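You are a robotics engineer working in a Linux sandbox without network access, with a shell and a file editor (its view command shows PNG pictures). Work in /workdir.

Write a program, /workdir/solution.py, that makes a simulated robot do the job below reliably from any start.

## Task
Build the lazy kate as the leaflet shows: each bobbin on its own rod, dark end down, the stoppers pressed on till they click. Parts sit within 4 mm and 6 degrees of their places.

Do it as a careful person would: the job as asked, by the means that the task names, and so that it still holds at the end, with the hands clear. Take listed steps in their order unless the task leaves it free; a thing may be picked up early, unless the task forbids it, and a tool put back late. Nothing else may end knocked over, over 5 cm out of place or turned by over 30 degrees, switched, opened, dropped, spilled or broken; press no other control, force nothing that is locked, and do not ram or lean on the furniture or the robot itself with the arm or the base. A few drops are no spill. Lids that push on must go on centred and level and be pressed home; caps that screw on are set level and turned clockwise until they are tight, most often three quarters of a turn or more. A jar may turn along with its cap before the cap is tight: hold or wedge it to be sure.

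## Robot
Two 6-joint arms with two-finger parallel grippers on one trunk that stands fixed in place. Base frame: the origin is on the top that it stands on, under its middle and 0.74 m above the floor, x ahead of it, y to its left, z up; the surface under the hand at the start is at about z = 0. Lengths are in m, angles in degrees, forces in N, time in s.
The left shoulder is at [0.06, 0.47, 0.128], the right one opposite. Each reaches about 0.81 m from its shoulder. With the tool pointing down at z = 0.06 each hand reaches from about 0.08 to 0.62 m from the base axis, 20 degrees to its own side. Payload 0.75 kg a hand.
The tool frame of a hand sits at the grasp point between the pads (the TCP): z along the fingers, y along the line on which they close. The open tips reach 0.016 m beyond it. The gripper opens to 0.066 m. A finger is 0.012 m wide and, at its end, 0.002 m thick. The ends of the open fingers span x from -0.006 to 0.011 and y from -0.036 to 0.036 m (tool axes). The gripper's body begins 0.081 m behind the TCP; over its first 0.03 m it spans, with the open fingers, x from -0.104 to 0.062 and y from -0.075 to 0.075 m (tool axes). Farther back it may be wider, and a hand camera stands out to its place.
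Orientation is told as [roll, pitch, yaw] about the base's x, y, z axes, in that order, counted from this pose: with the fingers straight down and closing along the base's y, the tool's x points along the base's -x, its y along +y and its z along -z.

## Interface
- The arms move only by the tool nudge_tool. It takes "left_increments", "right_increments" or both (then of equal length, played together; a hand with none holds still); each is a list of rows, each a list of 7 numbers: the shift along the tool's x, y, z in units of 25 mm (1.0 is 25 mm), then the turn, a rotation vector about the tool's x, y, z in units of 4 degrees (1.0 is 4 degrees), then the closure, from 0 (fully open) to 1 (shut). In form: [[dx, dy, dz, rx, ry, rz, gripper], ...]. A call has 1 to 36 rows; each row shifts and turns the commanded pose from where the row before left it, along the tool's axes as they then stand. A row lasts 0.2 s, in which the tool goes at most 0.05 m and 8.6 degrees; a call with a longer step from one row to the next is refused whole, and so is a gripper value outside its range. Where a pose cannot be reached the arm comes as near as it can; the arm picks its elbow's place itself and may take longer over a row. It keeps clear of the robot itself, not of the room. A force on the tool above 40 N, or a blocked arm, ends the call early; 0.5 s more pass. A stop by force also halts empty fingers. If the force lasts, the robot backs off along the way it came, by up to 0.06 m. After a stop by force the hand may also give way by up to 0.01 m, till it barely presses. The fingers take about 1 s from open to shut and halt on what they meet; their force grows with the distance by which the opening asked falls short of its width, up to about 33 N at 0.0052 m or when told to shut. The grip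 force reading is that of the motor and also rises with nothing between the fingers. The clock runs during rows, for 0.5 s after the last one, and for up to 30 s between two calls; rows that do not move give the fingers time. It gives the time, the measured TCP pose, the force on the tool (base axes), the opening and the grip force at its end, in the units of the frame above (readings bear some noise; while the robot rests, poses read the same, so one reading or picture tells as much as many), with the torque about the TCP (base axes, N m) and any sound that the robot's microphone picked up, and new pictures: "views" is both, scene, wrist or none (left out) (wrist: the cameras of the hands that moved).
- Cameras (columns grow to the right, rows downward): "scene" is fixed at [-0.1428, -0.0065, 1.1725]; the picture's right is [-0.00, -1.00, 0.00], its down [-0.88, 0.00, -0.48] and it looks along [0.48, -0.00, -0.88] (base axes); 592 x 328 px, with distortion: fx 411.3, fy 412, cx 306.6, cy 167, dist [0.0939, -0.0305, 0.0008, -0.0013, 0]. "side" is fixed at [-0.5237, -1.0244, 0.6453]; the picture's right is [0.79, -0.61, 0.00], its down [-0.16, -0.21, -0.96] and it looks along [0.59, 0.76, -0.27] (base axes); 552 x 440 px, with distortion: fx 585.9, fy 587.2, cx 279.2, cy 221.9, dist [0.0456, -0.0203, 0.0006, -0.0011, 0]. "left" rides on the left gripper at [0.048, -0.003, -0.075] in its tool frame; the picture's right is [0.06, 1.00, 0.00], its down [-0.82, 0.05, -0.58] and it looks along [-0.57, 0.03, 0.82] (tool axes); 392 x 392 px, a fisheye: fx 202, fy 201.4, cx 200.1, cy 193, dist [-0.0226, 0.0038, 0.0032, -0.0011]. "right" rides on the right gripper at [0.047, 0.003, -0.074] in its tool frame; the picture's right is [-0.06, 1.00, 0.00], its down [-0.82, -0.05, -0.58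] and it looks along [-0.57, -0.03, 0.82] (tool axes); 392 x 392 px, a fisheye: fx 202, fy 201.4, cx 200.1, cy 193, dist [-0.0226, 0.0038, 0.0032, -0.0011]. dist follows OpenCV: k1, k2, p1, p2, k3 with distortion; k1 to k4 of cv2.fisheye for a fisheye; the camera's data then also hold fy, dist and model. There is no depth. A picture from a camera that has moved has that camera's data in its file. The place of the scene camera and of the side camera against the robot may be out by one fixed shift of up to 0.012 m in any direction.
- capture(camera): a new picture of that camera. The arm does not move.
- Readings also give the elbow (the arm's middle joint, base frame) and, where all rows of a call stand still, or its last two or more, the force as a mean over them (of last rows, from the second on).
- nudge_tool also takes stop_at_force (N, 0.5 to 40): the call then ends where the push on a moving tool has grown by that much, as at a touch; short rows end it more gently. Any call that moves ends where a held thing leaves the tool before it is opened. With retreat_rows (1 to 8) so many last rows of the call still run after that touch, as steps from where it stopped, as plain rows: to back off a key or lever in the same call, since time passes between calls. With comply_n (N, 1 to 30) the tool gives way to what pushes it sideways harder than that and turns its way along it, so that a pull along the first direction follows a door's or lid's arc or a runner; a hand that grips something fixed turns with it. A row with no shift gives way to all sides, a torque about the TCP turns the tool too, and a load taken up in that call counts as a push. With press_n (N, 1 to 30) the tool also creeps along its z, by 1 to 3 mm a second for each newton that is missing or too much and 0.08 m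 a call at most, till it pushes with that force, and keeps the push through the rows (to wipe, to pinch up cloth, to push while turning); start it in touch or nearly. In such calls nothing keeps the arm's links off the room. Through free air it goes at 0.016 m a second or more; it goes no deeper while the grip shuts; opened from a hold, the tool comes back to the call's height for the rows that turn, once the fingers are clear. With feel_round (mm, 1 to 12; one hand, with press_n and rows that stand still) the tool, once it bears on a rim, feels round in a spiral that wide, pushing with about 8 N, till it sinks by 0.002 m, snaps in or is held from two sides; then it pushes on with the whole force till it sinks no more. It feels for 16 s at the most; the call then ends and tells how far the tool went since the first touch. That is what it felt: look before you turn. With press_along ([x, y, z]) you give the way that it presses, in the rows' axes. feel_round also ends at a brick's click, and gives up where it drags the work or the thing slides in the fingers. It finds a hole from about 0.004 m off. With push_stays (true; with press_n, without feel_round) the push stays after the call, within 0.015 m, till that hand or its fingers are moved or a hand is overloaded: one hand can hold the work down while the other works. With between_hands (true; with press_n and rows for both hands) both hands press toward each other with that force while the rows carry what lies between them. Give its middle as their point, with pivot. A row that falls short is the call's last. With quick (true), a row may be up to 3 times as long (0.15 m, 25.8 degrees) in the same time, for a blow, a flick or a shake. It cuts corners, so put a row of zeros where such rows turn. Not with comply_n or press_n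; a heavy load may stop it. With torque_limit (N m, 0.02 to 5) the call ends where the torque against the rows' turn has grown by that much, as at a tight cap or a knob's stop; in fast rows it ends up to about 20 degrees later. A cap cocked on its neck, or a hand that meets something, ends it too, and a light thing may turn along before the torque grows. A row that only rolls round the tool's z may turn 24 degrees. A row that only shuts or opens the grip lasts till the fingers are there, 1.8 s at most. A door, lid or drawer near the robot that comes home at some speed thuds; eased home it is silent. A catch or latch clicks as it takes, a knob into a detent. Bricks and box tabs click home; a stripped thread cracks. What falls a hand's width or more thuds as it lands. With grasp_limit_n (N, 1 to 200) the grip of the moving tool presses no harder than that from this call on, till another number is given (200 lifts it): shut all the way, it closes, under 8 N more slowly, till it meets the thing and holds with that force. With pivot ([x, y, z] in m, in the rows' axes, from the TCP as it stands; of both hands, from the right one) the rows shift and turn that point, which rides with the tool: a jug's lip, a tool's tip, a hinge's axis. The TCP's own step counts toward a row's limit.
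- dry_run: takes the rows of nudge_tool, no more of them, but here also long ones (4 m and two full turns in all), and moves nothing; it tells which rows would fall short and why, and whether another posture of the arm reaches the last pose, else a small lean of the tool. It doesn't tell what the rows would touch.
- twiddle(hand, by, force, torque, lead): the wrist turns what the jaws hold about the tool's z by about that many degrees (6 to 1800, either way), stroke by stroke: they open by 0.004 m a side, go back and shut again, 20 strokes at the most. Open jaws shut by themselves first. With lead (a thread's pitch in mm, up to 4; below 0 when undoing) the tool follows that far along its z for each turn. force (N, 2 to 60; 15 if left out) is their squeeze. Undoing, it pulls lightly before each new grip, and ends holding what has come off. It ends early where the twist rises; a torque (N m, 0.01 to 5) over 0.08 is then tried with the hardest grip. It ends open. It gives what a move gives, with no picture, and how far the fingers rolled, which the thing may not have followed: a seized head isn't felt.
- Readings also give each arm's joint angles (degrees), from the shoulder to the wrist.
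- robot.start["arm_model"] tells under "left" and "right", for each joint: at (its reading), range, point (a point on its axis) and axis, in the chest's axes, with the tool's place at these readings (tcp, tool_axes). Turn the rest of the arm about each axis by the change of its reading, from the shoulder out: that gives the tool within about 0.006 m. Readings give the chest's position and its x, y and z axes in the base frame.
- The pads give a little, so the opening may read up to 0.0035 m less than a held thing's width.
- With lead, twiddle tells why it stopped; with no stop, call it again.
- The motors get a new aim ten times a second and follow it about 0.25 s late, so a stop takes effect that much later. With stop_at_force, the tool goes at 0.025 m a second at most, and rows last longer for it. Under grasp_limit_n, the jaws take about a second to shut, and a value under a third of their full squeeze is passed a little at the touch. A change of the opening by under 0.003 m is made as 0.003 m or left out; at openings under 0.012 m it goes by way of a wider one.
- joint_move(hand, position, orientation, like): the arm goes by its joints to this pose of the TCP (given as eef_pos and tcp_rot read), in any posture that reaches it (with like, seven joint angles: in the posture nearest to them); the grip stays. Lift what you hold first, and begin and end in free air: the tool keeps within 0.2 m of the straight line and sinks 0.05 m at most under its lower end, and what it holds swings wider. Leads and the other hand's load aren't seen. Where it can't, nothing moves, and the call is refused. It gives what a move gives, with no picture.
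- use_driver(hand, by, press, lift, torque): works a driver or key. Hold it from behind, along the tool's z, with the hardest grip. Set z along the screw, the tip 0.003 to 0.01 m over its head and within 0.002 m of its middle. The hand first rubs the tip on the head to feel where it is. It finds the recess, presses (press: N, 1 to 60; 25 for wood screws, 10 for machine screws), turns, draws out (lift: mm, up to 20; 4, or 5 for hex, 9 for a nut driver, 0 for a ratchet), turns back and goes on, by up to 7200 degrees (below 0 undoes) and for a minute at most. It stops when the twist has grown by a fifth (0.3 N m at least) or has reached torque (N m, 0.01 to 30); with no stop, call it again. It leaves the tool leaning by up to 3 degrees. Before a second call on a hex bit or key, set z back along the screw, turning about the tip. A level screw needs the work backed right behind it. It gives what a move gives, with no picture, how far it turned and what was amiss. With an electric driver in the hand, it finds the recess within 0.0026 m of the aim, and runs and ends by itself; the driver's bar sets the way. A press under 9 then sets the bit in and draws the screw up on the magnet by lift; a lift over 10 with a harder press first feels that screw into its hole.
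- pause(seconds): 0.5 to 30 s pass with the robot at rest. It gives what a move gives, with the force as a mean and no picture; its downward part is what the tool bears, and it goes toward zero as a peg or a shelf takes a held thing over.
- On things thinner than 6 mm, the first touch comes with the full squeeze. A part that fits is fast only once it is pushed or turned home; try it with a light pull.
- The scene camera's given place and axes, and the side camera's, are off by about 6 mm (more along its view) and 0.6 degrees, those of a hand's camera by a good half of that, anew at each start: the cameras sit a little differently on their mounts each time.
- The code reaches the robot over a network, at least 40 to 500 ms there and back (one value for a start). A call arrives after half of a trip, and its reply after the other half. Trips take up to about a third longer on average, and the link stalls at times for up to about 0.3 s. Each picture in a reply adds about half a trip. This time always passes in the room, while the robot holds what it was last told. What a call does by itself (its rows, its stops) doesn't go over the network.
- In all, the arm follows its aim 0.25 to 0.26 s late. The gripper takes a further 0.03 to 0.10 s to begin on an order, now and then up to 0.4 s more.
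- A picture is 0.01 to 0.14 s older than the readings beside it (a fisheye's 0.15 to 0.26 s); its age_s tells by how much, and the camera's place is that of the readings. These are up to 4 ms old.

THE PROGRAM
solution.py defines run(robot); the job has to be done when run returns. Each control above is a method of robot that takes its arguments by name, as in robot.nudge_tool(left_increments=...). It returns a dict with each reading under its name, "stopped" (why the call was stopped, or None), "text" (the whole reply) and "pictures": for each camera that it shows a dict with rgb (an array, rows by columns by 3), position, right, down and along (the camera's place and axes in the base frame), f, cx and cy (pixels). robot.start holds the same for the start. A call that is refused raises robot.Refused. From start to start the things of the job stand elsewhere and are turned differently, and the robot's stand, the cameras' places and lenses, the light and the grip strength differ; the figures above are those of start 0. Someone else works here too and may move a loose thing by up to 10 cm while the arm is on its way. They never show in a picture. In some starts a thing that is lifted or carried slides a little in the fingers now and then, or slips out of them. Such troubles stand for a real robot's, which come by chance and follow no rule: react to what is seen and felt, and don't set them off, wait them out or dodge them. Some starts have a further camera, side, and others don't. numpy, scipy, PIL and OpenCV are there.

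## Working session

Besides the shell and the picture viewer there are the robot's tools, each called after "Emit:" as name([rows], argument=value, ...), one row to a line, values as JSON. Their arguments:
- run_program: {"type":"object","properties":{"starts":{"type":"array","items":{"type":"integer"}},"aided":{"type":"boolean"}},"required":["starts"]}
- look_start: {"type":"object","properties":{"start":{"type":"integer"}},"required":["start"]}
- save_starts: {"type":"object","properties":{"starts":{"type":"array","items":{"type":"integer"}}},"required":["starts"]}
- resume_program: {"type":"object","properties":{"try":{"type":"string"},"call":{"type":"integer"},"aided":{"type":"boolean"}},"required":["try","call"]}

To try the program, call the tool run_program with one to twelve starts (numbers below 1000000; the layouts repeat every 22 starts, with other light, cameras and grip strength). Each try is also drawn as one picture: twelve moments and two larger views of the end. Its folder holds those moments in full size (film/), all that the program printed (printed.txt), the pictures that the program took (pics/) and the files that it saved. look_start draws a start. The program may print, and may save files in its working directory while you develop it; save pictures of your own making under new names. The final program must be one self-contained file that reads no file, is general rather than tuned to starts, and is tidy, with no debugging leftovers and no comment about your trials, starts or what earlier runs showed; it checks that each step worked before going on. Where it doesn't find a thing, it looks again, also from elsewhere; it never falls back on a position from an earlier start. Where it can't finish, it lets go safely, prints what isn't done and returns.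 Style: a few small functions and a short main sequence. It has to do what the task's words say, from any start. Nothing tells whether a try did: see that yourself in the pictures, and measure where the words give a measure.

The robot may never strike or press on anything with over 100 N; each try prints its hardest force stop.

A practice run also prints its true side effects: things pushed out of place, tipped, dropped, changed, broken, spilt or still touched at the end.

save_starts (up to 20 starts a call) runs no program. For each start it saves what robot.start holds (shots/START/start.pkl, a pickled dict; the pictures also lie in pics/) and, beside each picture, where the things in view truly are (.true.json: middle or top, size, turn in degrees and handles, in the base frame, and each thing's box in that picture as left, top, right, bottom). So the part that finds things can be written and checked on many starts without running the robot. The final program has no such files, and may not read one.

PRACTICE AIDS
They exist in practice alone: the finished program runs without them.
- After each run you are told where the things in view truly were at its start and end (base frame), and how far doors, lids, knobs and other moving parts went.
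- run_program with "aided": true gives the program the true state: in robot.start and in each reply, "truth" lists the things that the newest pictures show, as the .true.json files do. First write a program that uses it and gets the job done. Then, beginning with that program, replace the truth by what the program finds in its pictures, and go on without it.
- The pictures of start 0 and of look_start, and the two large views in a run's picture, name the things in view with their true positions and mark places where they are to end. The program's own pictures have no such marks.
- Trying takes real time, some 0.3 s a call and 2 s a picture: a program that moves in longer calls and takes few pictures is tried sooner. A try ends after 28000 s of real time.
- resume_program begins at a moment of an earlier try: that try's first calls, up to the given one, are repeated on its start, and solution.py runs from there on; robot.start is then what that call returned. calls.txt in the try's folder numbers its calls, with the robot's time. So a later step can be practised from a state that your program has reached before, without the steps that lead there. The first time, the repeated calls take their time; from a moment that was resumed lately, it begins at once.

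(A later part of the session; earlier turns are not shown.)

```bash
cd /workdir; cat src/10_geometry.py src/20_shapes.py src/30_vision.py
```

```text
"""Build the lazy kate in the leaflet's order: rods, felt pads, bobbins, stoppers.

Outline models of the parts are fitted to the pictures. That tells where the parts are and, by
the board, where the soft arms truly are. One hand works while the other watches from the side.
Shapes are given in mm, everything else is in m, rad and N unless it says otherwise.
"""
import functools
import itertools

import cv2
import numpy as np
from numpy.linalg import inv, norm
from scipy import ndimage
from scipy.spatial.transform import Rotation

MM, DEG = 1e-3, np.pi / 180
X, Y, UP = np.eye(3)
RANDOM = np.random.default_rng(0)


class Trouble(Exception):
    """A step did not work."""


# ---------------------------------------------------------------- geometry

def unit(v):
    return v / np.maximum(norm(v, axis=-1, keepdims=True), 1e-12)


def frame(position=(0, 0, 0), axes=np.eye(3)):
    pose = np.zeros(np.broadcast_shapes(np.shape(position)[:-1], np.shape(axes)[:-2]) + (4, 4))
    pose[..., :3, :3], pose[..., :3, 3], pose[..., 3, 3] = axes, position, 1
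    return pose


def spin(axis, angle):
    return twist(np.multiply.outer(angle, np.r_[0, 0, 0, axis]))


def twist(step):
    """The pose that a shift and a rotation vector lead to."""
    turn = Rotation.from_rotvec(step[..., 3:].reshape(-1, 3)).as_matrix()
    return frame(step[..., :3], turn.reshape(step.shape[:-1] + (3, 3)))


def untwist(pose):
    return np.r_[pose[:3, 3], Rotation.from_matrix(pose[:3, :3]).as_rotvec()]


def apply(pose, points):
    return points @ np.swapaxes(pose[..., :3, :3], -1, -2) + pose[..., None, :3, 3]


def raised(pose, height):
    return frame(np.multiply.outer(height, UP)) @ pose


def heading(vector):
    return np.arctan2(vector[1], vector[0])


def lean(pose):
    return np.arccos(np.clip(pose[2, 2], -1, 1))


# ---------------------------------------------------------------- shapes

# Colours as logarithms of brightness, red over green and green over blue, and how far each may be off.
COLOURS = {"mat": (-.7, -.22, .1, .5, .08, .06), "pine": (-.3, .1, .23, .35, .06, .06),
           "walnut": (-.85, .28, .26, .35, .08, .08), "beech": (-.45, .17, .32, .4, .07, .08),
           "dark": (-1.3, .23, .29, .35, .12, .11), "hole": (-2, .6, .6, .55, .35, .35),
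           "felt": (-.55, 0, .03, .45, .05, .05), "cherry": (-.85, .39, .4, .45, .09, .11),
           "steel": (-.8, .03, .13, .4, .1, .1), "brass": (-.8, .14, .5, .45, .1, .17),
           "orange": (-1, .58, .64, .45, .14, .2), "grey": (-.45, .05, .14, .45, .05, .06),
           "teal": (-1.15, -.62, .07, .45, .22, .08)}


class Shape:
    """Edges and colours to look for in pictures, and solids that block sight and motion."""

    def __init__(self):
        self.edges = np.zeros((0, 6))
        self.skin = np.zeros((0, 4))
        self.spots = np.zeros((0, 8))
        self.solids = []

    def line(self, start, end, count):
        start, way = np.array(start) * MM, np.subtract(end, start) * MM
        points = start + way * (np.arange(count)[:, None] + .5) / count
        self.edges = np.vstack([self.edges, np.c_[points, np.tile(unit(way), (count, 1))]])
        return self

    def ring(self, radius, z, y=0):
        count = int(np.clip(2.2 * radius, 14, 50))
        angle = (np.arange(count) + .5) * 2 * np.pi / count
        out = np.c_[np.cos(angle), np.sin(angle), 0 * angle]
        points = (radius * out + (0, y, z)) * MM
        self.edges = np.vstack([self.edges, np.c_[points, np.cross(UP, out)]])
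        return self

    def wall(self, profile, step):
        """A turned surface through these (radius, z) points; its outline depends on the view."""
        for start, end in zip(np.array(profile), np.array(profile[1:])):
            count = max(1, int(norm(end - start) / step))
            points = start + (end - start) * (np.arange(count)[:, None] + .5) / count
            slope = np.tile(unit(end - start), (count, 1))
            self.skin = np.vstack([self.skin, np.c_[points * MM, slope]])
        return self

    def spot(self, colour, points, normals, weight):
        """Spots of a colour. With a weight below zero they lie just outside, where it must not show."""
        points, normals = np.broadcast_arrays(np.multiply(points, MM), normals)
        label = np.tile((list(COLOURS).index(colour), weight / len(points)), (len(points), 1))
        self.spots = np.vstack([self.spots, np.c_[points, normals, label]])
        return self

    def band(self, colour, radius, heights, weight, facing=0):
        """Rings of spots that face outward, up (1) or down (-1)."""
        angle = np.arange(8 * len(heights)) * np.pi / 4 + np.repeat(np.arange(len(heights)), 8)
        out = np.c_[np.cos(angle), np.sin(angle), 0 * angle]
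        return self.spot(colour, radius * out + np.repeat(heights, 8)[:, None] * UP, facing * UP if facing else out, weight)

    def chief(self):
        """The colour that was given first, and the point on the axis in the midst of it."""
        colour = int(self.spots[0, 6])
        return colour, frame(UP * self.spots[self.spots[:, 6] == colour, 2].mean())

    def block(self, x, y, z, step=0):
        low, high = np.array([x, y, z], float).T
        self.solids.append(((low + high) / 2 * MM, (high - low) / 2 * MM, False))
        for corner, axis in itertools.product(itertools.product(x, y, z), range(3)):
            if step and corner[axis] == low[axis]:
                length = high[axis] - low[axis]
                self.line(corner, corner + np.eye(3)[axis] * length, max(1, int(length / step)))
        return self

    def drum(self, radius, bottom, top, x=0, y=0):
        half = np.array([radius, radius, (top - bottom) / 2])
        self.solids.append((np.array([x, y, (top + bottom) / 2]) * MM, half * MM, True))
        return self

    def outline(self, eye):
        """Points and tangents of all edges as seen from the eye."""
        r, z, dr, dz = self.skin.T
        cosine = (dz * r - dr * (z - eye[2])) / (dz * norm(eye[:2]) + 1e-12)
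        seen = np.abs(cosine) < .97
        angle = heading(eye) + np.arccos(cosine[seen]) * [[1], [-1]]
        r, z, dr, dz = self.skin[seen].T
        c, s = np.cos(angle), np.sin(angle)
        rim = np.stack(np.broadcast_arrays(r * c, r * s, z, dr * c, dr * s, dz), -1)
        return np.hsplit(np.vstack([self.edges, rim.reshape(-1, 6)]), 2)

    def hides(self, eye, points):
        hidden, way = np.zeros(len(points), bool), points - eye + 1e-12
        for middle, half, is_round in self.solids:
            start, half = eye - middle, half - .4 * MM
            near, far = np.sort([(-half - start) / way, (half - start) / way], 0)
            near, far = near.max(1), far.min(1)
            if is_round:
                a, b = (way[:, :2] ** 2).sum(1), way[:, :2] @ start[:2]
                root = np.sqrt(np.maximum(b * b - a * (start[:2] @ start[:2] - half[0] ** 2), 0))
                near, far = np.maximum(near, (-b - root) / a), np.minimum(far, (root - b) / a)
            hidden |= (near < np.minimum(far, 1)) & (far > 0)
        return hidden

    def top(self, points):
        """How high the solids reach at these places."""
        return np.max([(middle[2] + half[2]) * (np.abs(points - middle) < half)[..., :2].all(-1)
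                       for middle, half, _ in self.solids], 0)

    def distance(self, points):
        nearest = np.full(points.shape[:-1], np.inf)
        for middle, half, is_round in self.solids:
            x, y, z = np.moveaxis(np.abs(points - middle), -1, 0)
            out = np.array([np.hypot(x, y) - half[0], z - half[2]] if is_round
                           else [x - half[0], y - half[1], z - half[2]])
            outside = np.sqrt((np.maximum(out, 0) ** 2).sum(0))
            nearest = np.minimum(nearest, outside + np.minimum(out.max(0), 0))
        return nearest


class Body:
    """A shape at a place, which is counted from the body or arm that carries it."""

    def __init__(self, shape, place, carrier=None):
        self.shape, self.place, self.carrier = shape, place, carrier

    def pose(self):
        return self.carrier.pose() @ self.place if self.carrier else self.place

    def put(self, pose, carrier=None):
        self.place, self.carrier = inv(carrier.pose()) @ pose if carrier else pose, carrier

    def shift(self, step):
        self.place = self.place @ twist(step)


def finger_edges(width):
    shape = Shape()
    for side, (start, end, count) in itertools.product((-1, 1), [
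            ((-.8, 0, 15.8), (8.9, 0, 15.8), 6), ((-.8, 0, 15.8), (-24.6, 6.5, -50), 24),
            ((8.9, 2.4, 15.8), (18, 22.3, -30), 20), ((7.9, 4.5, -28), (11, 6.2, -44), 8),
            ((11.2, 7.5, -55.6), (19.2, 7.5, -55.6), 6)]):
        shape.line(*[(x, side * (width / 2 + y), z) for x, y, z in (start, end)], count)
    return shape


def board_shape():
    shape = Shape().block((-115, 115), (-335, 335), (0, 9), 8).block((23, 57), (167, 313), (9, 31), 6)
    for y in STANDS:
        shape.drum(9, 9, 17, -50, y).spot("felt", [(-62, y, 25), (-38, y, 25)], UP, .1)
    along = np.linspace(-1, 1, 20)
    shape.spot("walnut", list(itertools.product((-33, 0, 33), 120 * along, [39])), UP, 1)
    shape.spot("pine", list(itertools.product((-105, -80, 100), 325 * along, [9])), UP, 1)
    return shape.spot("mat", [*itertools.product([-128], 325 * along, [0]), *itertools.product(105 * along, (-348, 348), [0])], UP, 1)


def bobbin_shape(yarn):
    return (Shape().ring(27.8, .5).ring(28, 13).ring(27.6, 94.5).ring(28, 100).ring(4.5, 100)
            .wall([(21, 15), (22.7, 25), (23.4, 54), (22.8, 80), (21.3, 93)], 3)
            .drum(28, 0, 13).drum(21, 13, 95).drum(22.8, 25, 80).drum(28, 94.5, 100)
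            .band(yarn, 23, (22, 38, 54, 70), 2.4).band(yarn, 33, (30, 50, 70), -1.5).band("dark", 28, (4, 9), 1)
            .band("dark", 19, [0], .4, -1).band("beech", 20, [100], .4, 1).band("beech", 28, [97], .3))


HOLES, SOCKETS, STANDS = (85, 0, -85), (185, 240, 295), (170, 238, 306)
BOARD = board_shape()
BASE = Shape().block((-45, 45), (-130, 130), (9, 39), 5).ring(5.9, 39, 85).ring(5.9, 39).ring(5.9, 39, -85)
ROD = (Shape().ring(5.2, .4).ring(5.9, 19).ring(2.6, 149.6).wall([(5.7, 2), (5.7, 19)], 2)
       .wall([(3.9, 22), (3.9, 148)], 4).drum(5.7, .4, 19).drum(4, 19, 149)
       .band("brass", 4, (5, 14), 1).band("steel", 2, range(28, 150, 23), 2.4).band("steel", 10, (40, 85, 130), -2))
PAD = (Shape().ring(20, 0).ring(20, 8).ring(4.6, 8).wall([(20, 0), (20, 8)], 3).drum(20, 0, 8)
       .band("felt", 10, [8], .4, 1).band("felt", 16, (8, 8), .7, 1).band("felt", 19, (4, 4), 1)
       .band("felt", 14, (0, 0), 1.1, -1).band("felt", 27, (4, 4), -2))
STOPPER = (Shape().ring(10, .3).ring(3.9, 0).ring(9.5, 25).wall([(10, 0), (12.2, 6), (12.6, 13), (12.3, 19), (9.5, 25)], 2)
           .drum(9.5, 0, 25).drum(12.2, 5.5, 19.5).band("cherry", 11, (5, 13, 21), 2).band("cherry", 19, (8, 18), -2)
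           .band("cherry", 7, [25], .3, 1).band("cherry", 2, [26], .6, 1)
           .band("cherry", 7.5, [0], .3, -1).band("hole", 1.2, [0], .6, -1))


# ---------------------------------------------------------------- fitting shapes to pictures

def sample(image, pixels, mode=cv2.INTER_LINEAR):
    flat = np.asarray(pixels, np.float32).reshape(-1, 2)
    table = np.resize(flat, (len(flat) // 1000 + 1, 1000, 2))
    values = cv2.remap(image, table, None, mode).reshape((-1,) + image.shape[2:])
    return values[:len(flat)].reshape(pixels.shape[:-1] + image.shape[2:])


class Camera(Body):
    """One picture with its lens and its place."""

    def __init__(self, picture):
        axes = Rotation.from_matrix(np.transpose([picture[k] for k in ("right", "down", "along")]))
        super().__init__(None, frame(picture["position"], axes.as_matrix()))
        self.focal = np.array([picture["f"], picture.get("fy", picture["f"])])
        self.middle = np.array([picture["cx"], picture["cy"]])
        self.dist = np.array(picture.get("dist", np.zeros(5)), float)
        self.fisheye = picture.get("model") == "fisheye"
        self.rgb = np.asarray(picture["rgb"], np.float32) / 255
        self.lab = cv2.GaussianBlur(cv2.cvtColor(self.rgb, cv2.COLOR_RGB2Lab), (0, 0), .6)
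        rows, columns = np.indices(self.rgb.shape[:2])
        self.clear = np.pad(np.ones_like(rows[4:, 4:], np.uint8), 2)
        if self.fisheye:
            self.clear[np.hypot(columns - self.middle[0], rows - self.middle[1]) > 208] = 0

    def mask_robot(self):
        black = (self.lab[..., 0] < 27) & (norm(self.lab[..., 1:], axis=2) < 6)
        brush = np.ones((7, 7))
        self.clear[cv2.dilate(cv2.morphologyEx(black.astype(np.uint8), cv2.MORPH_OPEN, brush), brush) > 0] = 0
        return self

    def likeness(self):
        """How like each of the known colours each pixel is."""
        red, green, blue = np.log(cv2.GaussianBlur(self.rgb, (0, 0), .5) + .04).transpose(2, 0, 1)
        colour = np.dstack([(red + green + blue) / 3, red - green, green - blue])
        return np.dstack([np.exp(-.35 * (((colour - known[:3]) / known[3:]) ** 2).sum(2))
                          for known in np.float32(list(COLOURS.values()))])

    def pixels(self, points):
        """Where points that are given in the camera's own frame show."""
        k = self.dist
        if self.fisheye:
            radius = norm(points[..., :2], axis=-1, keepdims=True) + 1e-12
            angle = np.arctan2(radius, points[..., 2:])
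            bent = angle * np.polyval([*k[3::-1], 1], np.minimum(angle ** 2, 1.7))
            return points[..., :2] / radius * bent * self.focal + self.middle
        flat = points[..., :2] / np.maximum(points[..., 2:], 1e-3)
        square = np.minimum((flat ** 2).sum(-1, keepdims=True), 2)
        bent = flat * (np.polyval([k[4], k[1], k[0], 1], square) + 2 * flat @ k[[3, 2], None])
        return (bent + square * k[[3, 2]]) * self.focal + self.middle

    def sees(self, points, scene):
        """The pixels of points of the room, and which of them are in plain sight."""
        pose = self.pose()
        pixels = self.pixels(apply(inv(pose), points))
        seen = sample(self.clear, pixels, cv2.INTER_NEAREST) > 0
        for body in scene:
            into = inv(body.pose())
            seen[seen] = ~body.shape.hides((into @ pose)[:3, 3], apply(into, points[seen]))
        return pixels, seen

    def edges_near(self, pixels, normals, reach):
        """Offsets and strengths of the sharpest edges across each of these pixels."""
        offsets = np.arange(-reach - 2, reach + 2.1, .5)
        across = pixels[:, None] + normals[:, None] * offsets[:, None]
        along = normals[:, None, ::-1] * (-1.5, 1.5)
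        a, b, c = (sample(self.lab, across + k * along) * np.float32([1, 1.3, 1.3]) for k in (-1, 0, 1))
        slope = norm(ndimage.gaussian_filter1d(a + b + c, 1.2, axis=1, order=1), axis=2) * 2 / 3
        left, middle, right = slope[:, :-2], slope[:, 1:-1], slope[:, 2:]
        at = offsets[1:-1] + .25 * (left - right) / np.minimum(left - 2 * middle + right, -1e-6)
        sharp = np.maximum(slope - norm(c - a, axis=2) / 3, 0) * sample(self.clear, across, cv2.INTER_NEAREST)
        sharp = sharp[:, 1:-1] * ((middle > left) & (middle >= right))
        best = np.argsort(-sharp, 1)[:, :max(3, int(reach * .6))]
        sharp = np.take_along_axis(sharp, best, 1) ** 2
        return np.take_along_axis(at, best, 1), sharp / (sharp + 2.5 ** 2)


class Freedom:
    """How a body or an arm may differ from what is believed, and how far a fit has moved it."""

    def __init__(self, thing, spread):
        spread = np.asarray(spread, float)
        self.thing, self.spread = thing, spread if spread.ndim == 2 else np.diag(spread)[:, spread > 0]
        self.taken = np.zeros(self.spread.shape[1])
        self.doubt = np.eye(len(self.taken))

    def take(self, step):
        self.taken += step
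        self.thing.shift(self.spread @ step)


def loose(body, across, along, tilt, turn=0):
    """Freedom in mm and degrees across and along the body's own z."""
    return Freedom(body, [across * MM, across * MM, along * MM, tilt * DEG, tilt * DEG, turn * DEG])


def motions(bodies, freedoms):
    """How each body moves in the room for a unit of each freedom."""
    back, columns = inv([body.pose() for body in bodies]), []
    for freedom in freedoms:
        for step in np.eye(len(freedom.taken)) * 1e-3:
            freedom.take(step)
            moved = np.array([body.pose() for body in bodies]) @ back * 1e3
            freedom.take(-step)
            columns.append(moved[:, [0, 1, 2, 2, 0, 1], [3, 3, 3, 1, 2, 0]])
    return dict(zip(bodies, np.stack(columns, -1)))


def evidence(camera, bodies, scene, moves, reach):
    """For each model edge in sight: the picture's edges near it, and how the freedoms move it."""
    pose, parts = camera.pose(), []
    for body in bodies:
        at = body.pose()
        points, tangents = body.shape.outline((inv(at) @ pose)[:3, 3])
        parts.append((apply(at, points), tangents @ at[:3, :3].T, np.tile(moves[body], (len(points), 1, 1))))
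    points, tangents, move = (np.concatenate(column) for column in zip(*parts))
    pixels, seen = camera.sees(points, scene)
    points, pixels, move = points[seen], pixels[seen], move[seen] - moves[camera]
    slopes = (camera.pixels(apply(inv(pose), points[:, None] + 1e-5 * np.eye(3))) - pixels[:, None]) * 1e5
    normals = unit(np.einsum("nk,nkp->np", tangents[seen], slopes))[:, ::-1] * (1, -1)
    pull = np.einsum("nkp,np->nk", slopes, normals)
    return (*camera.edges_near(pixels, normals, reach), np.einsum("nk,nkf->nf", np.c_[pull, np.cross(points, pull)], move))


def fit(cameras, bodies, scene, freedoms, reaches=(12, 3, 2), guesses=40):
    """Use the freedoms to lay the bodies' edges on the pictures' edges, within so many pixels.

    Returns how many edge points are in sight and what share of them lies on an edge.
    """
    cuts = np.cumsum([0] + [len(freedom.taken) for freedom in freedoms])
    for reach in reaches:
        moves = motions([*cameras, *bodies], freedoms)
        found = [evidence(camera, bodies, scene, moves, reach) for camera in cameras]
        at, strength, effect = (np.vstack(column) for column in zip(*found))
        if not len(at):
            return 0, 0
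        taken = np.concatenate([freedom.taken for freedom in freedoms])
        steps = np.vstack([0 * taken, RANDOM.normal(size=(guesses, len(taken)))])
        for blur in np.geomspace(max(reach / 4, .8), .6, 10 if guesses else 5):
            miss = at - (steps @ effect.T)[..., None]
            vote = strength * np.exp(-.5 * (miss / blur) ** 2)
            total = vote.sum(2) + .15
            trust = .3 / total / blur ** 2
            stiffness = (effect.T * (vote.sum(2) * trust)[:, None]) @ effect + np.eye(len(taken))
            push = ((vote * miss).sum(2) * trust) @ effect - taken - steps
            steps = steps + np.linalg.solve(stiffness, push[..., None])[..., 0]
            score = .3 * np.log(total).sum(1) - .5 * ((taken + steps) ** 2).sum(1)
            best = np.argsort(-score)[:max(1, len(steps) * 3 // 4)]
            steps = steps[best]
        doubt, guesses = inv(stiffness[best[0]]), 0
        for freedom, a, b in zip(freedoms, cuts, cuts[1:]):
            freedom.take(steps[0, a:b])
            freedom.doubt = doubt[a:b, a:b]
    return len(at), (strength * (np.abs(miss[best[0]]) < 1)).max(1).mean()


def resemblance(cameras, shape, poses, scene=()):
    """How well the pictures' colours speak for the shape at each pose, and how much of it is in sight."""
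    points = apply(poses, shape.spots[:, :3])
    normals, (colour, weight) = shape.spots[:, 3:6] @ poses[:, :3, :3].transpose(0, 2, 1), shape.spots[:, 6:].T
    score = sight = 0
    for camera in cameras:
        way = camera.pose()[:3, 3] - points
        facing = (unit(way) * normals).sum(2)
        pixels, seen = camera.sees(points, scene)
        column, row = np.rint(pixels * seen[..., None]).astype(int).transpose(2, 0, 1)
        like = camera.likeness[row, column, colour.astype(int)]
        share = seen * weight * np.minimum(camera.focal[0] / norm(way, axis=2) / 1000, 1)
        inside, outside = share * (weight > 0) * np.maximum(facing, 0), share * (weight < 0) * (np.abs(facing) < .4)
        score, sight = score + (inside * (like - .3) + outside * like).sum(1), sight + inside.sum(1)
    return score, sight
```

```bash
cd /workdir; cat src/40_arm.py src/50_parts.py src/60_room.py
```

```text
# ---------------------------------------------------------------- arms

UPPER, FORE, HAND, OPEN = .3059, .3, .2, .066
FLANGE = np.array([[0., 0, 1], [0, 1, 0], [-1, 0, 0]])
DOWN = np.diag([-1., 1, -1])
LIMITS = np.array([[-170, -175, 22, -165, 12, -168], [170, -14, 150, 165, 120, 168]]) * DEG
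FRICTION = np.array([.15, .6, .33, .15, .15, .15]) * DEG
SAG = np.array([0, -.85, -.43, 0, -.1, 0]) * DEG
STIFFNESS = np.array([110, 250, 280, 80, 85, 30])
OFFSET = np.array([2, 1.5, 1.5, 4, 2.5, 2.5]) * DEG
PLAY = np.array([.4, .3, .4, .7, .7, .7]) * DEG
STAND = np.array([12, 12]) * MM
# Balls that fill a finger and the hand: x, y, z, radius and the room that each needs.
FINGER_BALLS = np.array([(.7, 1, 13, 0, 1), (7.4, 1, 13, 0, 1), (3, 5, 2, 5, 3), (-5, 8, -12, 6, 4), (8, 9, -12, 7, 4),
                         (-9, 12, -30, 9, 6), (9, 13, -30, 10, 6), (-13, 14, -52, 13, 8), (8, 14, -52, 13, 8)]) * MM
HAND_BALLS = np.array([*[(0, y, -90, 28, 10) for y in (-50, -25, 0, 25, 50)], (48, 0, -87, 18, 8),
                       *[(x, y, -77, 13, 10) for x in (-15, 15) for y in (-63, 63)],
                       (-55, 0, -111, 28, 10), (-84, 0, -111, 28, 10), (-84, 0, -135, 28, 10),
                       (0, 0, -130, 42, 12), (0, 0, -165, 42, 12)]) * MM


def eased(count):
    share = np.arange(1, count + 1) / count
    return share * share * (3 - 2 * share)


class Arm:
    """An arm whose joints lag behind their aims, and whose true place differs from its readings.

    The error is learnt from pictures: a lasting offset and some play for each joint, and a shift of the shoulder.
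    """

    def __init__(self, robot, hand):
        self.robot, self.hand, self.closure, self.load = robot, hand, 0., None
        self.shoulder = np.add(robot.start["chest position"], robot.start["arm_model"][hand]["point"][1])
        self.side = np.sign(self.shoulder[1])
        self.error, self.spread = np.zeros(14), np.diag(np.r_[OFFSET, PLAY, STAND] ** 2)
        self.motors, self.known = None, (None, None)
        self.note(robot.start)
        self.mount = self.find_mount(Camera(robot.start["pictures"][hand]))
        self.take_aim()

    def find_mount(self, camera):
        """Where the camera sits on the hand, by the fingers in its picture."""
        camera.place = inv(self.forward(self.motors)) @ camera.place
        fingers = Body(finger_edges(self.width / MM), frame())
        fit([camera], [fingers], [], [loose(camera, 3, 5, .3, .3)], (26, 6, 2, 2))
        return camera.place

    def stand(self):
        return frame([*self.error[12:], 0])

    def links(self, joints):
        """The poses of the six links, each at its own joint, and of the tool."""
        c, s = np.cos(joints), np.sin(joints)
        pose, poses = self.stand() @ frame(self.shoulder), []
        for i, (a, b, length) in enumerate([(0, 1, 0), (2, 0, 0), (2, 0, UPPER), (1, 2, FORE), (2, 0, 0), (1, 2, 0)]):
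            step = frame(np.broadcast_to(X * length, joints.shape[:-1] + (3,)))
            step[..., a, a] = step[..., b, b] = c[..., i]
            step[..., b, a], step[..., a, b] = s[..., i], -s[..., i]
            pose = pose @ step
            poses.append(pose)
        return poses + [pose @ frame(X * HAND, FLANGE)]

    def forward(self, joints):
        return self.links(joints)[-1]

    def inverse(self, pose):
        wrist = pose[..., :3, 3] - HAND * pose[..., :3, 2] - self.shoulder - self.stand()[:3, 3]
        far, waist = norm(wrist, axis=-1), np.arctan2(wrist[..., 1], wrist[..., 0])
        elbow = np.arccos(np.clip((far ** 2 - UPPER ** 2 - FORE ** 2) / (2 * UPPER * FORE), -1, 1))
        pitch = -np.arcsin(wrist[..., 2] / far) - np.arctan2(FORE * np.sin(elbow), UPPER + FORE * np.cos(elbow))
        rest = (spin(Y, -pitch - elbow) @ spin(UP, -waist) @ pose)[..., :3, :3] @ FLANGE.T
        return np.stack([waist, pitch, elbow, np.arctan2(rest[..., 1, 0], -rest[..., 2, 0]),
                         np.arccos(np.clip(rest[..., 0, 0], -1, 1)), np.arctan2(rest[..., 0, 1], rest[..., 0, 2])], -1)

    def joints(self):
        return self.motors + self.error[:6] + self.error[6:12]

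    def pose(self):
        key = self.error.tobytes() + self.motors.tobytes()
        if self.known[0] != key:
            self.known = key, self.forward(self.joints())
        return self.known[1]

    def shift(self, step):
        self.error = self.error + step

    def balls(self, joints, width, carried=False):
        """Centres, radii and needed room of balls that fill the arm, its hand and what it carries."""
        finger = FINGER_BALLS + (0, width / 2, 0, 0, 0)
        balls = [finger, finger * (1, -1, 1, 1, 1), HAND_BALLS]
        if carried and self.load:
            points = apply(self.load.place, self.load.shape.outline(X)[0][::4])
            balls.append(np.c_[points, np.tile((0, 4 * MM), (len(points), 1))])
        balls, links = np.vstack(balls), self.links(joints)
        forearm = np.linspace(0, FORE, 7)[:, None] * X
        centres = np.concatenate([apply(links[-1], balls[:, :3]), apply(links[2], forearm)], -2)
        return centres, np.r_[balls[:, 3], [45 * MM] * 7], np.r_[balls[:, 4], [15 * MM] * 7]

    def body(self, joints):
        shape = Shape()
        for (x, y, z), radius, _ in zip(*(column / MM for column in self.balls(joints, self.width))):
            shape.drum(radius, z - radius, z + radius, x, y)
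        return Body(shape, frame())

    def note(self, reply):
        """Take in the readings. What was learnt about the play fades as the joints turn."""
        axes = Rotation.from_euler("xyz", reply[self.hand + "_tcp_rot"], degrees=True).as_matrix()
        motors = self.inverse(self.stand() @ frame(reply[self.hand + "_eef_pos"], axes @ DOWN))
        if self.motors is not None:
            kept = np.exp(-np.abs(motors - self.motors) / (3 * DEG))
            fade = np.r_[np.ones(6), kept, 1, 1]
            self.error = self.error * fade
            self.spread = self.spread * np.outer(fade, fade) + np.diag(
                np.r_[(1 - kept) * (.08 * DEG) ** 2, (1 - kept ** 2) * PLAY ** 2 + (.03 * DEG) ** 2, (STAND / 60) ** 2])
        self.reply, self.motors, self.width = reply, motors, reply[self.hand + "_grip_width"]
        self.force = np.array(reply[self.hand + "_wrist_force"])

    def take_aim(self):
        """Make the commanded pose known: command the pose that holds the arm where it is."""
        self.lag, self.trend = SAG, np.zeros(6)
        self.aim = inv(self.stand()) @ self.forward(self.motors + SAG)
        angles = Rotation.from_matrix(self.aim[:3, :3] @ DOWN).as_euler("xyz", degrees=True)
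        try:
            self.note(self.robot.joint_move(hand=self.hand, position=self.aim[:3, 3].tolist(),
                                            orientation=angles.tolist(), like=self.reply[self.hand + "_joint angles"]))
        except self.robot.Refused:
            pass

    def line(self, start, goal, pace=25 * MM):
        """Joint angles, one set for each row, along a straight line between two poses."""
        way = np.r_[goal[:3, 3] - start[:3, 3], untwist(inv(start) @ goal)[3:]]
        count = int(1.5 * max(norm(way[:3]) / pace, norm(way[3:]) / (4 * DEG))) + 2
        share = eased(count)[:, None]
        return self.inverse(frame(share * way[:3]) @ start @ twist(share * way * [0, 0, 0, 1, 1, 1]))

    def swing(self, start, goal):
        """The same, straight between two sets of joint angles."""
        poses = self.forward(np.linspace(start, goal, 9))
        steps = np.array([untwist(step) for step in inv(poses[:-1]) @ poses[1:]])
        count = int(12 * max(norm(steps[:, :3], axis=1).max() / (30 * MM), norm(steps[:, 3:], axis=1).max() / (5.5 * DEG))) + 2
        return start + eased(count)[:, None] * (goal - start)

    def yielding(self, force, point):
        """How far the joints give when the tool pushes with this force at this point."""
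        links = np.array(self.links(self.joints())[:6])
        axes = links[np.arange(6), :3, [2, 1, 1, 0, 1, 0]]
        return np.cross(axes, point - links[:, :3, 3]) @ force / STIFFNESS

    def follow(self, path, give=0, **options):
        """Go through these joint angles. In touch with something, give is aimed beyond them."""
        here, rows = self.joints(), []
        for last, joints, beyond in zip([here, *path], path, give + 0 * path):
            self.trend = np.clip(self.trend + (joints - last) / (.1 * DEG), -1, 1)
            self.meant = joints - self.error[:6] - self.error[6:12] * np.exp(-np.abs(joints - here) / (3 * DEG))
            aim = inv(self.stand()) @ self.forward(self.meant + self.lag + self.trend * FRICTION + beyond)
            step = untwist(inv(self.aim) @ aim)
            parts = int(max(norm(step[:3]) / (48 * MM), norm(step[3:]) / (8.3 * DEG))) + 1
            rows += [[*(step[:3] / (25 * MM * parts)).tolist(), *(step[3:] / (4 * DEG * parts)).tolist(), self.closure]] * parts
            self.aim = self.aim @ np.linalg.matrix_power(twist(step / parts), parts)
        self.send(rows, **options)

    def learn_lag(self):
        """After a move through free air: aim so much farther as the joints fell short."""
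        self.lag = SAG + np.clip(self.lag - SAG + .9 * (self.meant - self.motors), -DEG, DEG)

    def send(self, rows, **options):
        self.heard = ""
        for first in range(0, len(rows), 36):
            self.note(self.robot.nudge_tool(**{self.hand + "_increments": rows[first:first + 36]}, **options))
            self.heard += self.reply["text"]
            if self.reply["stopped"]:
                reason = self.reply["stopped"]
                self.take_aim()
                raise Trouble(f"the {self.hand} arm was stopped: {reason}")

    def move(self, goal, pace=15 * MM, give=0):
        self.follow(self.line(self.pose(), goal, pace), give)

    def run_in(self, goal, back):
        """Come at the goal from a way back, with each joint turning the same way as ever, which is repeatable."""
        away = frame(back) @ goal
        way = self.inverse(away) - self.inverse(goal)
        turning = self.inverse(away) + np.where(way < 0, -1, 1) * np.maximum(np.abs(way) / 2, DEG)
        start = frame(back / 2) @ self.pose()
        self.follow(np.vstack([self.line(self.pose(), start), self.swing(self.inverse(start), turning),
                               np.linspace(turning, self.inverse(away), 5), self.line(away, goal, 4 * MM)]))
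        self.learn_lag()

    def grip(self, width, **options):
        self.closure = float(np.clip(1 - width / OPEN, 0, 1))
        self.send([[0] * 6 + [self.closure]], **options)

    def camera(self):
        self.send([[0] * 6 + [self.closure]], views="wrist")
        camera = Camera(self.reply["pictures"][self.hand]).mask_robot()
        camera.place, camera.carrier = self.mount, self
        return camera


# ---------------------------------------------------------------- parts

def tool(position, azimuth, tilt):
    """The tool's pose when it points down, tilted toward the azimuth."""
    return frame(position) @ spin(UP, azimuth * DEG) @ spin(Y, -tilt * DEG) @ frame(axes=DOWN)


def backed(pose, distance):
    return pose @ frame(np.multiply.outer(distance, -UP))


class Kind:
    """What parts of one kind share: their size, and how they are gripped."""

    def __init__(self, height, width, opening, squeeze, holds, tilts):
        self.squeeze = squeeze
        self.height, self.width, self.opening = height * MM, width * MM, opening * MM
        self.grips, self.costs = [], []
        for (rank, (z, depth)), tilt in itertools.product(enumerate(holds), tilts):
            z = z if abs(tilt) <= 90 else height - z
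            self.grips.append(tool(z * MM * UP, 0, tilt) @ frame(np.array([-3.3, 0, -depth]) * MM))
            self.costs.append(.4 * rank + min(abs(tilt - tilts[0]) / 60, 1))
        self.grips, self.costs = np.array(self.grips), np.array(self.costs)


RODS = Kind(150, 8, 30, 200, [(55, 4), (75, 12)], [45, 55, 90, -45, -55])
PADS = Kind(8, 40, 58, 6, [(4.5, 9), (5.5, 13)], [50, 55, 45, 35, 20])
BOBBINS = Kind(100, 46.5, 66, 200, [(55, 3)], [45, 55, 35, 90, -45, -55, 125, 135, -125, -135])
STOPPERS = Kind(26, 25, 46, 200, [(14, 8), (15, 11)], [40, 30, 50, 20, 90, -40, -50, 130, 140, -130, -140])


class Part(Body):
    def __init__(self, name, kind, shape, place=None, carrier=None):
        super().__init__(shape, place, carrier)
        self.name, self.kind, self.seat = name, kind, None

    def middle(self):
        return (self.pose() @ frame(UP * self.kind.height / 2))[:3, 3]

    def freedom(self, scale=1):
        """How it may have moved: between the fingers, in its hole, or where it stands."""
        if isinstance(self.carrier, Arm):
            x, y, z = self.place[:3, :3]
            shifts, turns = [2 * x, .4 * y / scale, 2 * z], [2 * y, unit(np.cross(y, UP))]
            pivot = inv(self.place)[:3, 3]
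        elif self.kind is RODS and self.carrier:
            shifts, turns, pivot = np.diag([.5, .5, .5]), [1.5 * X, 1.5 * Y], 10 * MM * UP
        else:
            axes, tilt = self.pose()[:3, :3], 1.2 if self.kind.height > 50 * MM else .4
            shifts, turns, pivot = axes * [[2], [2], [.4]], axes * [[tilt], [tilt], [2]], UP * self.kind.height / 2
        shifts, turns = np.array(shifts) * MM, np.array(turns) * DEG
        return Freedom(self, scale * np.block([[shifts, 0 * shifts], [np.cross(pivot, turns), turns]]).T)


class Seat:
    """Where a part goes: in at a mouth on its host, and so far down."""

    def __init__(self, host, y, z, depth):
        self.host, self.mouth, self.depth = host, frame(np.array([0, y, z]) * MM), depth * MM

    def pose(self, height):
        return self.host.pose() @ raised(self.mouth, height)

    def offset(self, part):
        """How far the part's lower end is off the mouth's axis, and how high above the mouth."""
        x, y, z = (inv(self.pose(0)) @ part.pose())[:3, 3]
        return np.hypot(x, y), z


# ---------------------------------------------------------------- the workplace

FURNITURE = (Shape().block((133, 265), (-257, 257), (304, 625)).block((180, 230), (-900, 900), (0, 305))
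             .block((160, 180), (208, 230), (0, 305)).block((160, 180), (-230, -208), (0, 305))
             .block((-130, 120), (-795, -465), (0, 55)).block((-130, 120), (495, 830), (0, 65))
             .block((-900, 900), (-1200, 1200), (-100, 0)))
MAST = Shape().drum(55, 0, 55).drum(25, 0, 600)
TURNS = spin(UP, np.arange(0, 360, 10) * DEG)


class Workplace:
    """What is known about the room, and how the arms move in it without touching anything."""

    def __init__(self, robot):
        self.robot = robot
        self.arms = [Arm(robot, "left"), Arm(robot, "right")]
        self.board = Body(BOARD, frame())
        self.base = Body(BASE, frame(), self.board)
        self.fixtures = [self.board, self.base, Body(FURNITURE, frame(), self.board), Body(MAST, frame())]
        self.rods = [Part("rod", RODS, ROD, frame(np.array([40, y, 13]) * MM), self.board) for y in SOCKETS]
        self.pads = [Part("felt pad", PADS, PAD, frame(np.array([-50, y, 17]) * MM), self.board) for y in STANDS]
        self.bobbins = [Part(colour + " bobbin", BOBBINS, bobbin_shape(colour)) for colour in ("orange", "grey", "teal")]
        self.stoppers = [Part("stopper", STOPPERS, STOPPER) for _ in HOLES]

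    def parts(self):
        return [part for part in self.rods + self.pads + self.bobbins + self.stoppers if part.place is not None]

    def scene(self, *without):
        return [body for body in self.fixtures + self.parts() if body not in without]

    def other(self, arm):
        return self.arms[arm is self.arms[0]]

    def room(self, arm, joints, width, bodies, spare=0, carried=False):
        """The least clearance of the arm, from these bodies and from its joints' stops; 1 is just enough."""
        room = np.minimum(joints - LIMITS[0], LIMITS[1] - joints).min(-1) / (4 * DEG)
        reached = room > 0
        centres, radii, needs = arm.balls(joints[reached], width, carried)
        gaps = np.min([body.shape.distance(apply(inv(body.pose()), centres)) for body in bodies], 0)
        gaps -= radii + (spare + 0 * room)[reached][:, None]
        room[reached] = np.minimum(room[reached], (gaps / needs).min(-1))
        return room

    def travel(self, arm, goal):
        """Go to a pose by the shortest of many routes that keeps clear of everything."""
        start, end = arm.joints(), arm.inverse(goal)
        bodies = self.scene(arm.load) + [self.other(arm).body(self.other(arm).joints())]
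        width = max(arm.width, OPEN * (1 - arm.closure))
        ends = np.array([arm.pose(), goal])
        needed = min(1, self.room(arm, np.array([start, end]), width, bodies, 0, True).min() - .1)
        shifts = RANDOM.uniform((-.12, -.1, 0), (.04, .1, .24), (300, 2, 3)) * np.linspace(0, 1, 300)[:, None, None] ** .5
        vias = arm.inverse(frame(shifts) @ ends)
        routes = [[start, end]] + [[start, *via, end] for via in vias]
        routes.sort(key=lambda route: norm(np.diff(route, axis=0) * (3, 3, 2, 1, 1, 1), axis=1).sum())
        for spare, route in itertools.product((25 * MM, 8 * MM), routes):
            path = np.vstack([np.linspace(a, b, 4 + int(norm(b - a) / (1.5 * DEG))) for a, b in zip(route, route[1:])])
            away = norm(arm.forward(path)[:, None, :3, 3] - ends[:, :3, 3], axis=2).min(1)
            if self.room(arm, path, width, bodies, np.clip(away / 4 - 3 * MM, 0, spare), True).min() >= needed:
                arm.lag = SAG
                return arm.follow(np.vstack([arm.swing(a, b) for a, b in zip(route, route[1:])]))
        raise Trouble(f"the {arm.hand} arm finds no free way")

    def park(self, arm):
        goal = tool((.25, .38 * arm.side, .27), -55 * arm.side, 20)
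        if norm(arm.pose()[:3, 3] - goal[:3, 3]) > .04:
            arm.closure = arm.closure if arm.load else 0.
            self.travel(arm, goal)

    def watch(self, arm, worker, tools, points):
        """Bring the free hand to where it sees these points across the view of the working hand."""
        target, sight = points.mean(0), (tools[0] @ worker.mount)[:3, 3]
        poses = np.array([tool(target, azimuth, tilt) @ frame(-distance * arm.mount[:3, 2]) for azimuth, tilt, distance
                          in itertools.product(range(-150, 151, 10), (15, 25, 35, 45), (.07, .1, .14, .19, .25))])
        hands = [worker.body(joints) for joints in worker.inverse(tools)]
        poses = poses[self.room(arm, arm.inverse(poses), OPEN, self.scene(worker.load) + hands, 12 * MM) >= 1]
        eyes = (poses @ arm.mount)[:, :3, 3]
        across = np.abs(np.cross(unit(eyes - target), unit((sight - target) * (1, 1, 0)))[:, 2])
        merit = across / norm(eyes - target, axis=1)
        blocking = [body for body in self.scene(worker.load) if body.shape.distance(apply(inv(body.pose()), points)).min() > 2 * MM]
        for i in np.argsort(-merit)[:40]:
            hidden = [body.shape.hides(apply(inv(body.pose()), eyes[i:i + 1])[0], apply(inv(body.pose()), points))
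                      for body in blocking + hands[:1]]
            merit[i] *= 1.05 - np.any(hidden, 0).mean()
        if len(poses):
            arm.closure = 0.
            self.travel(arm, poses[merit.argmax()])

    def look(self, arms, *parts, scale=1):
        """Take pictures with these hands; learn where the hands are and where these parts are."""
        cameras, scene = [arm.camera() for arm in arms], self.scene()
        marks = [body for body in self.scene(*parts) if not isinstance(body.carrier, Arm)]
        of_arms = [Freedom(arm, np.linalg.cholesky(arm.spread)) for arm in arms]
        of_parts = [part.freedom(scale) for part in parts if part is not self.base]
        for camera, freedom in zip(cameras, of_arms):
            lost = norm(freedom.spread) > 4 * DEG
            fit([camera], marks, scene, [freedom], (30, 6) if lost else (12, 3), 120 if lost else 40)
        for freedom in of_parts:
            fit(cameras, [freedom.thing], scene, [freedom], (int(6 + 4 * scale), 3))
        freedoms = of_arms + of_parts + [loose(self.base, .4, 0, 0, .15)]
        self.last = fit(cameras, marks + list(parts), scene, freedoms, (3, 2), 0)
        for arm, freedom in zip(arms, of_arms):
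            arm.spread = freedom.spread @ freedom.doubt @ freedom.spread.T
        return cameras
```

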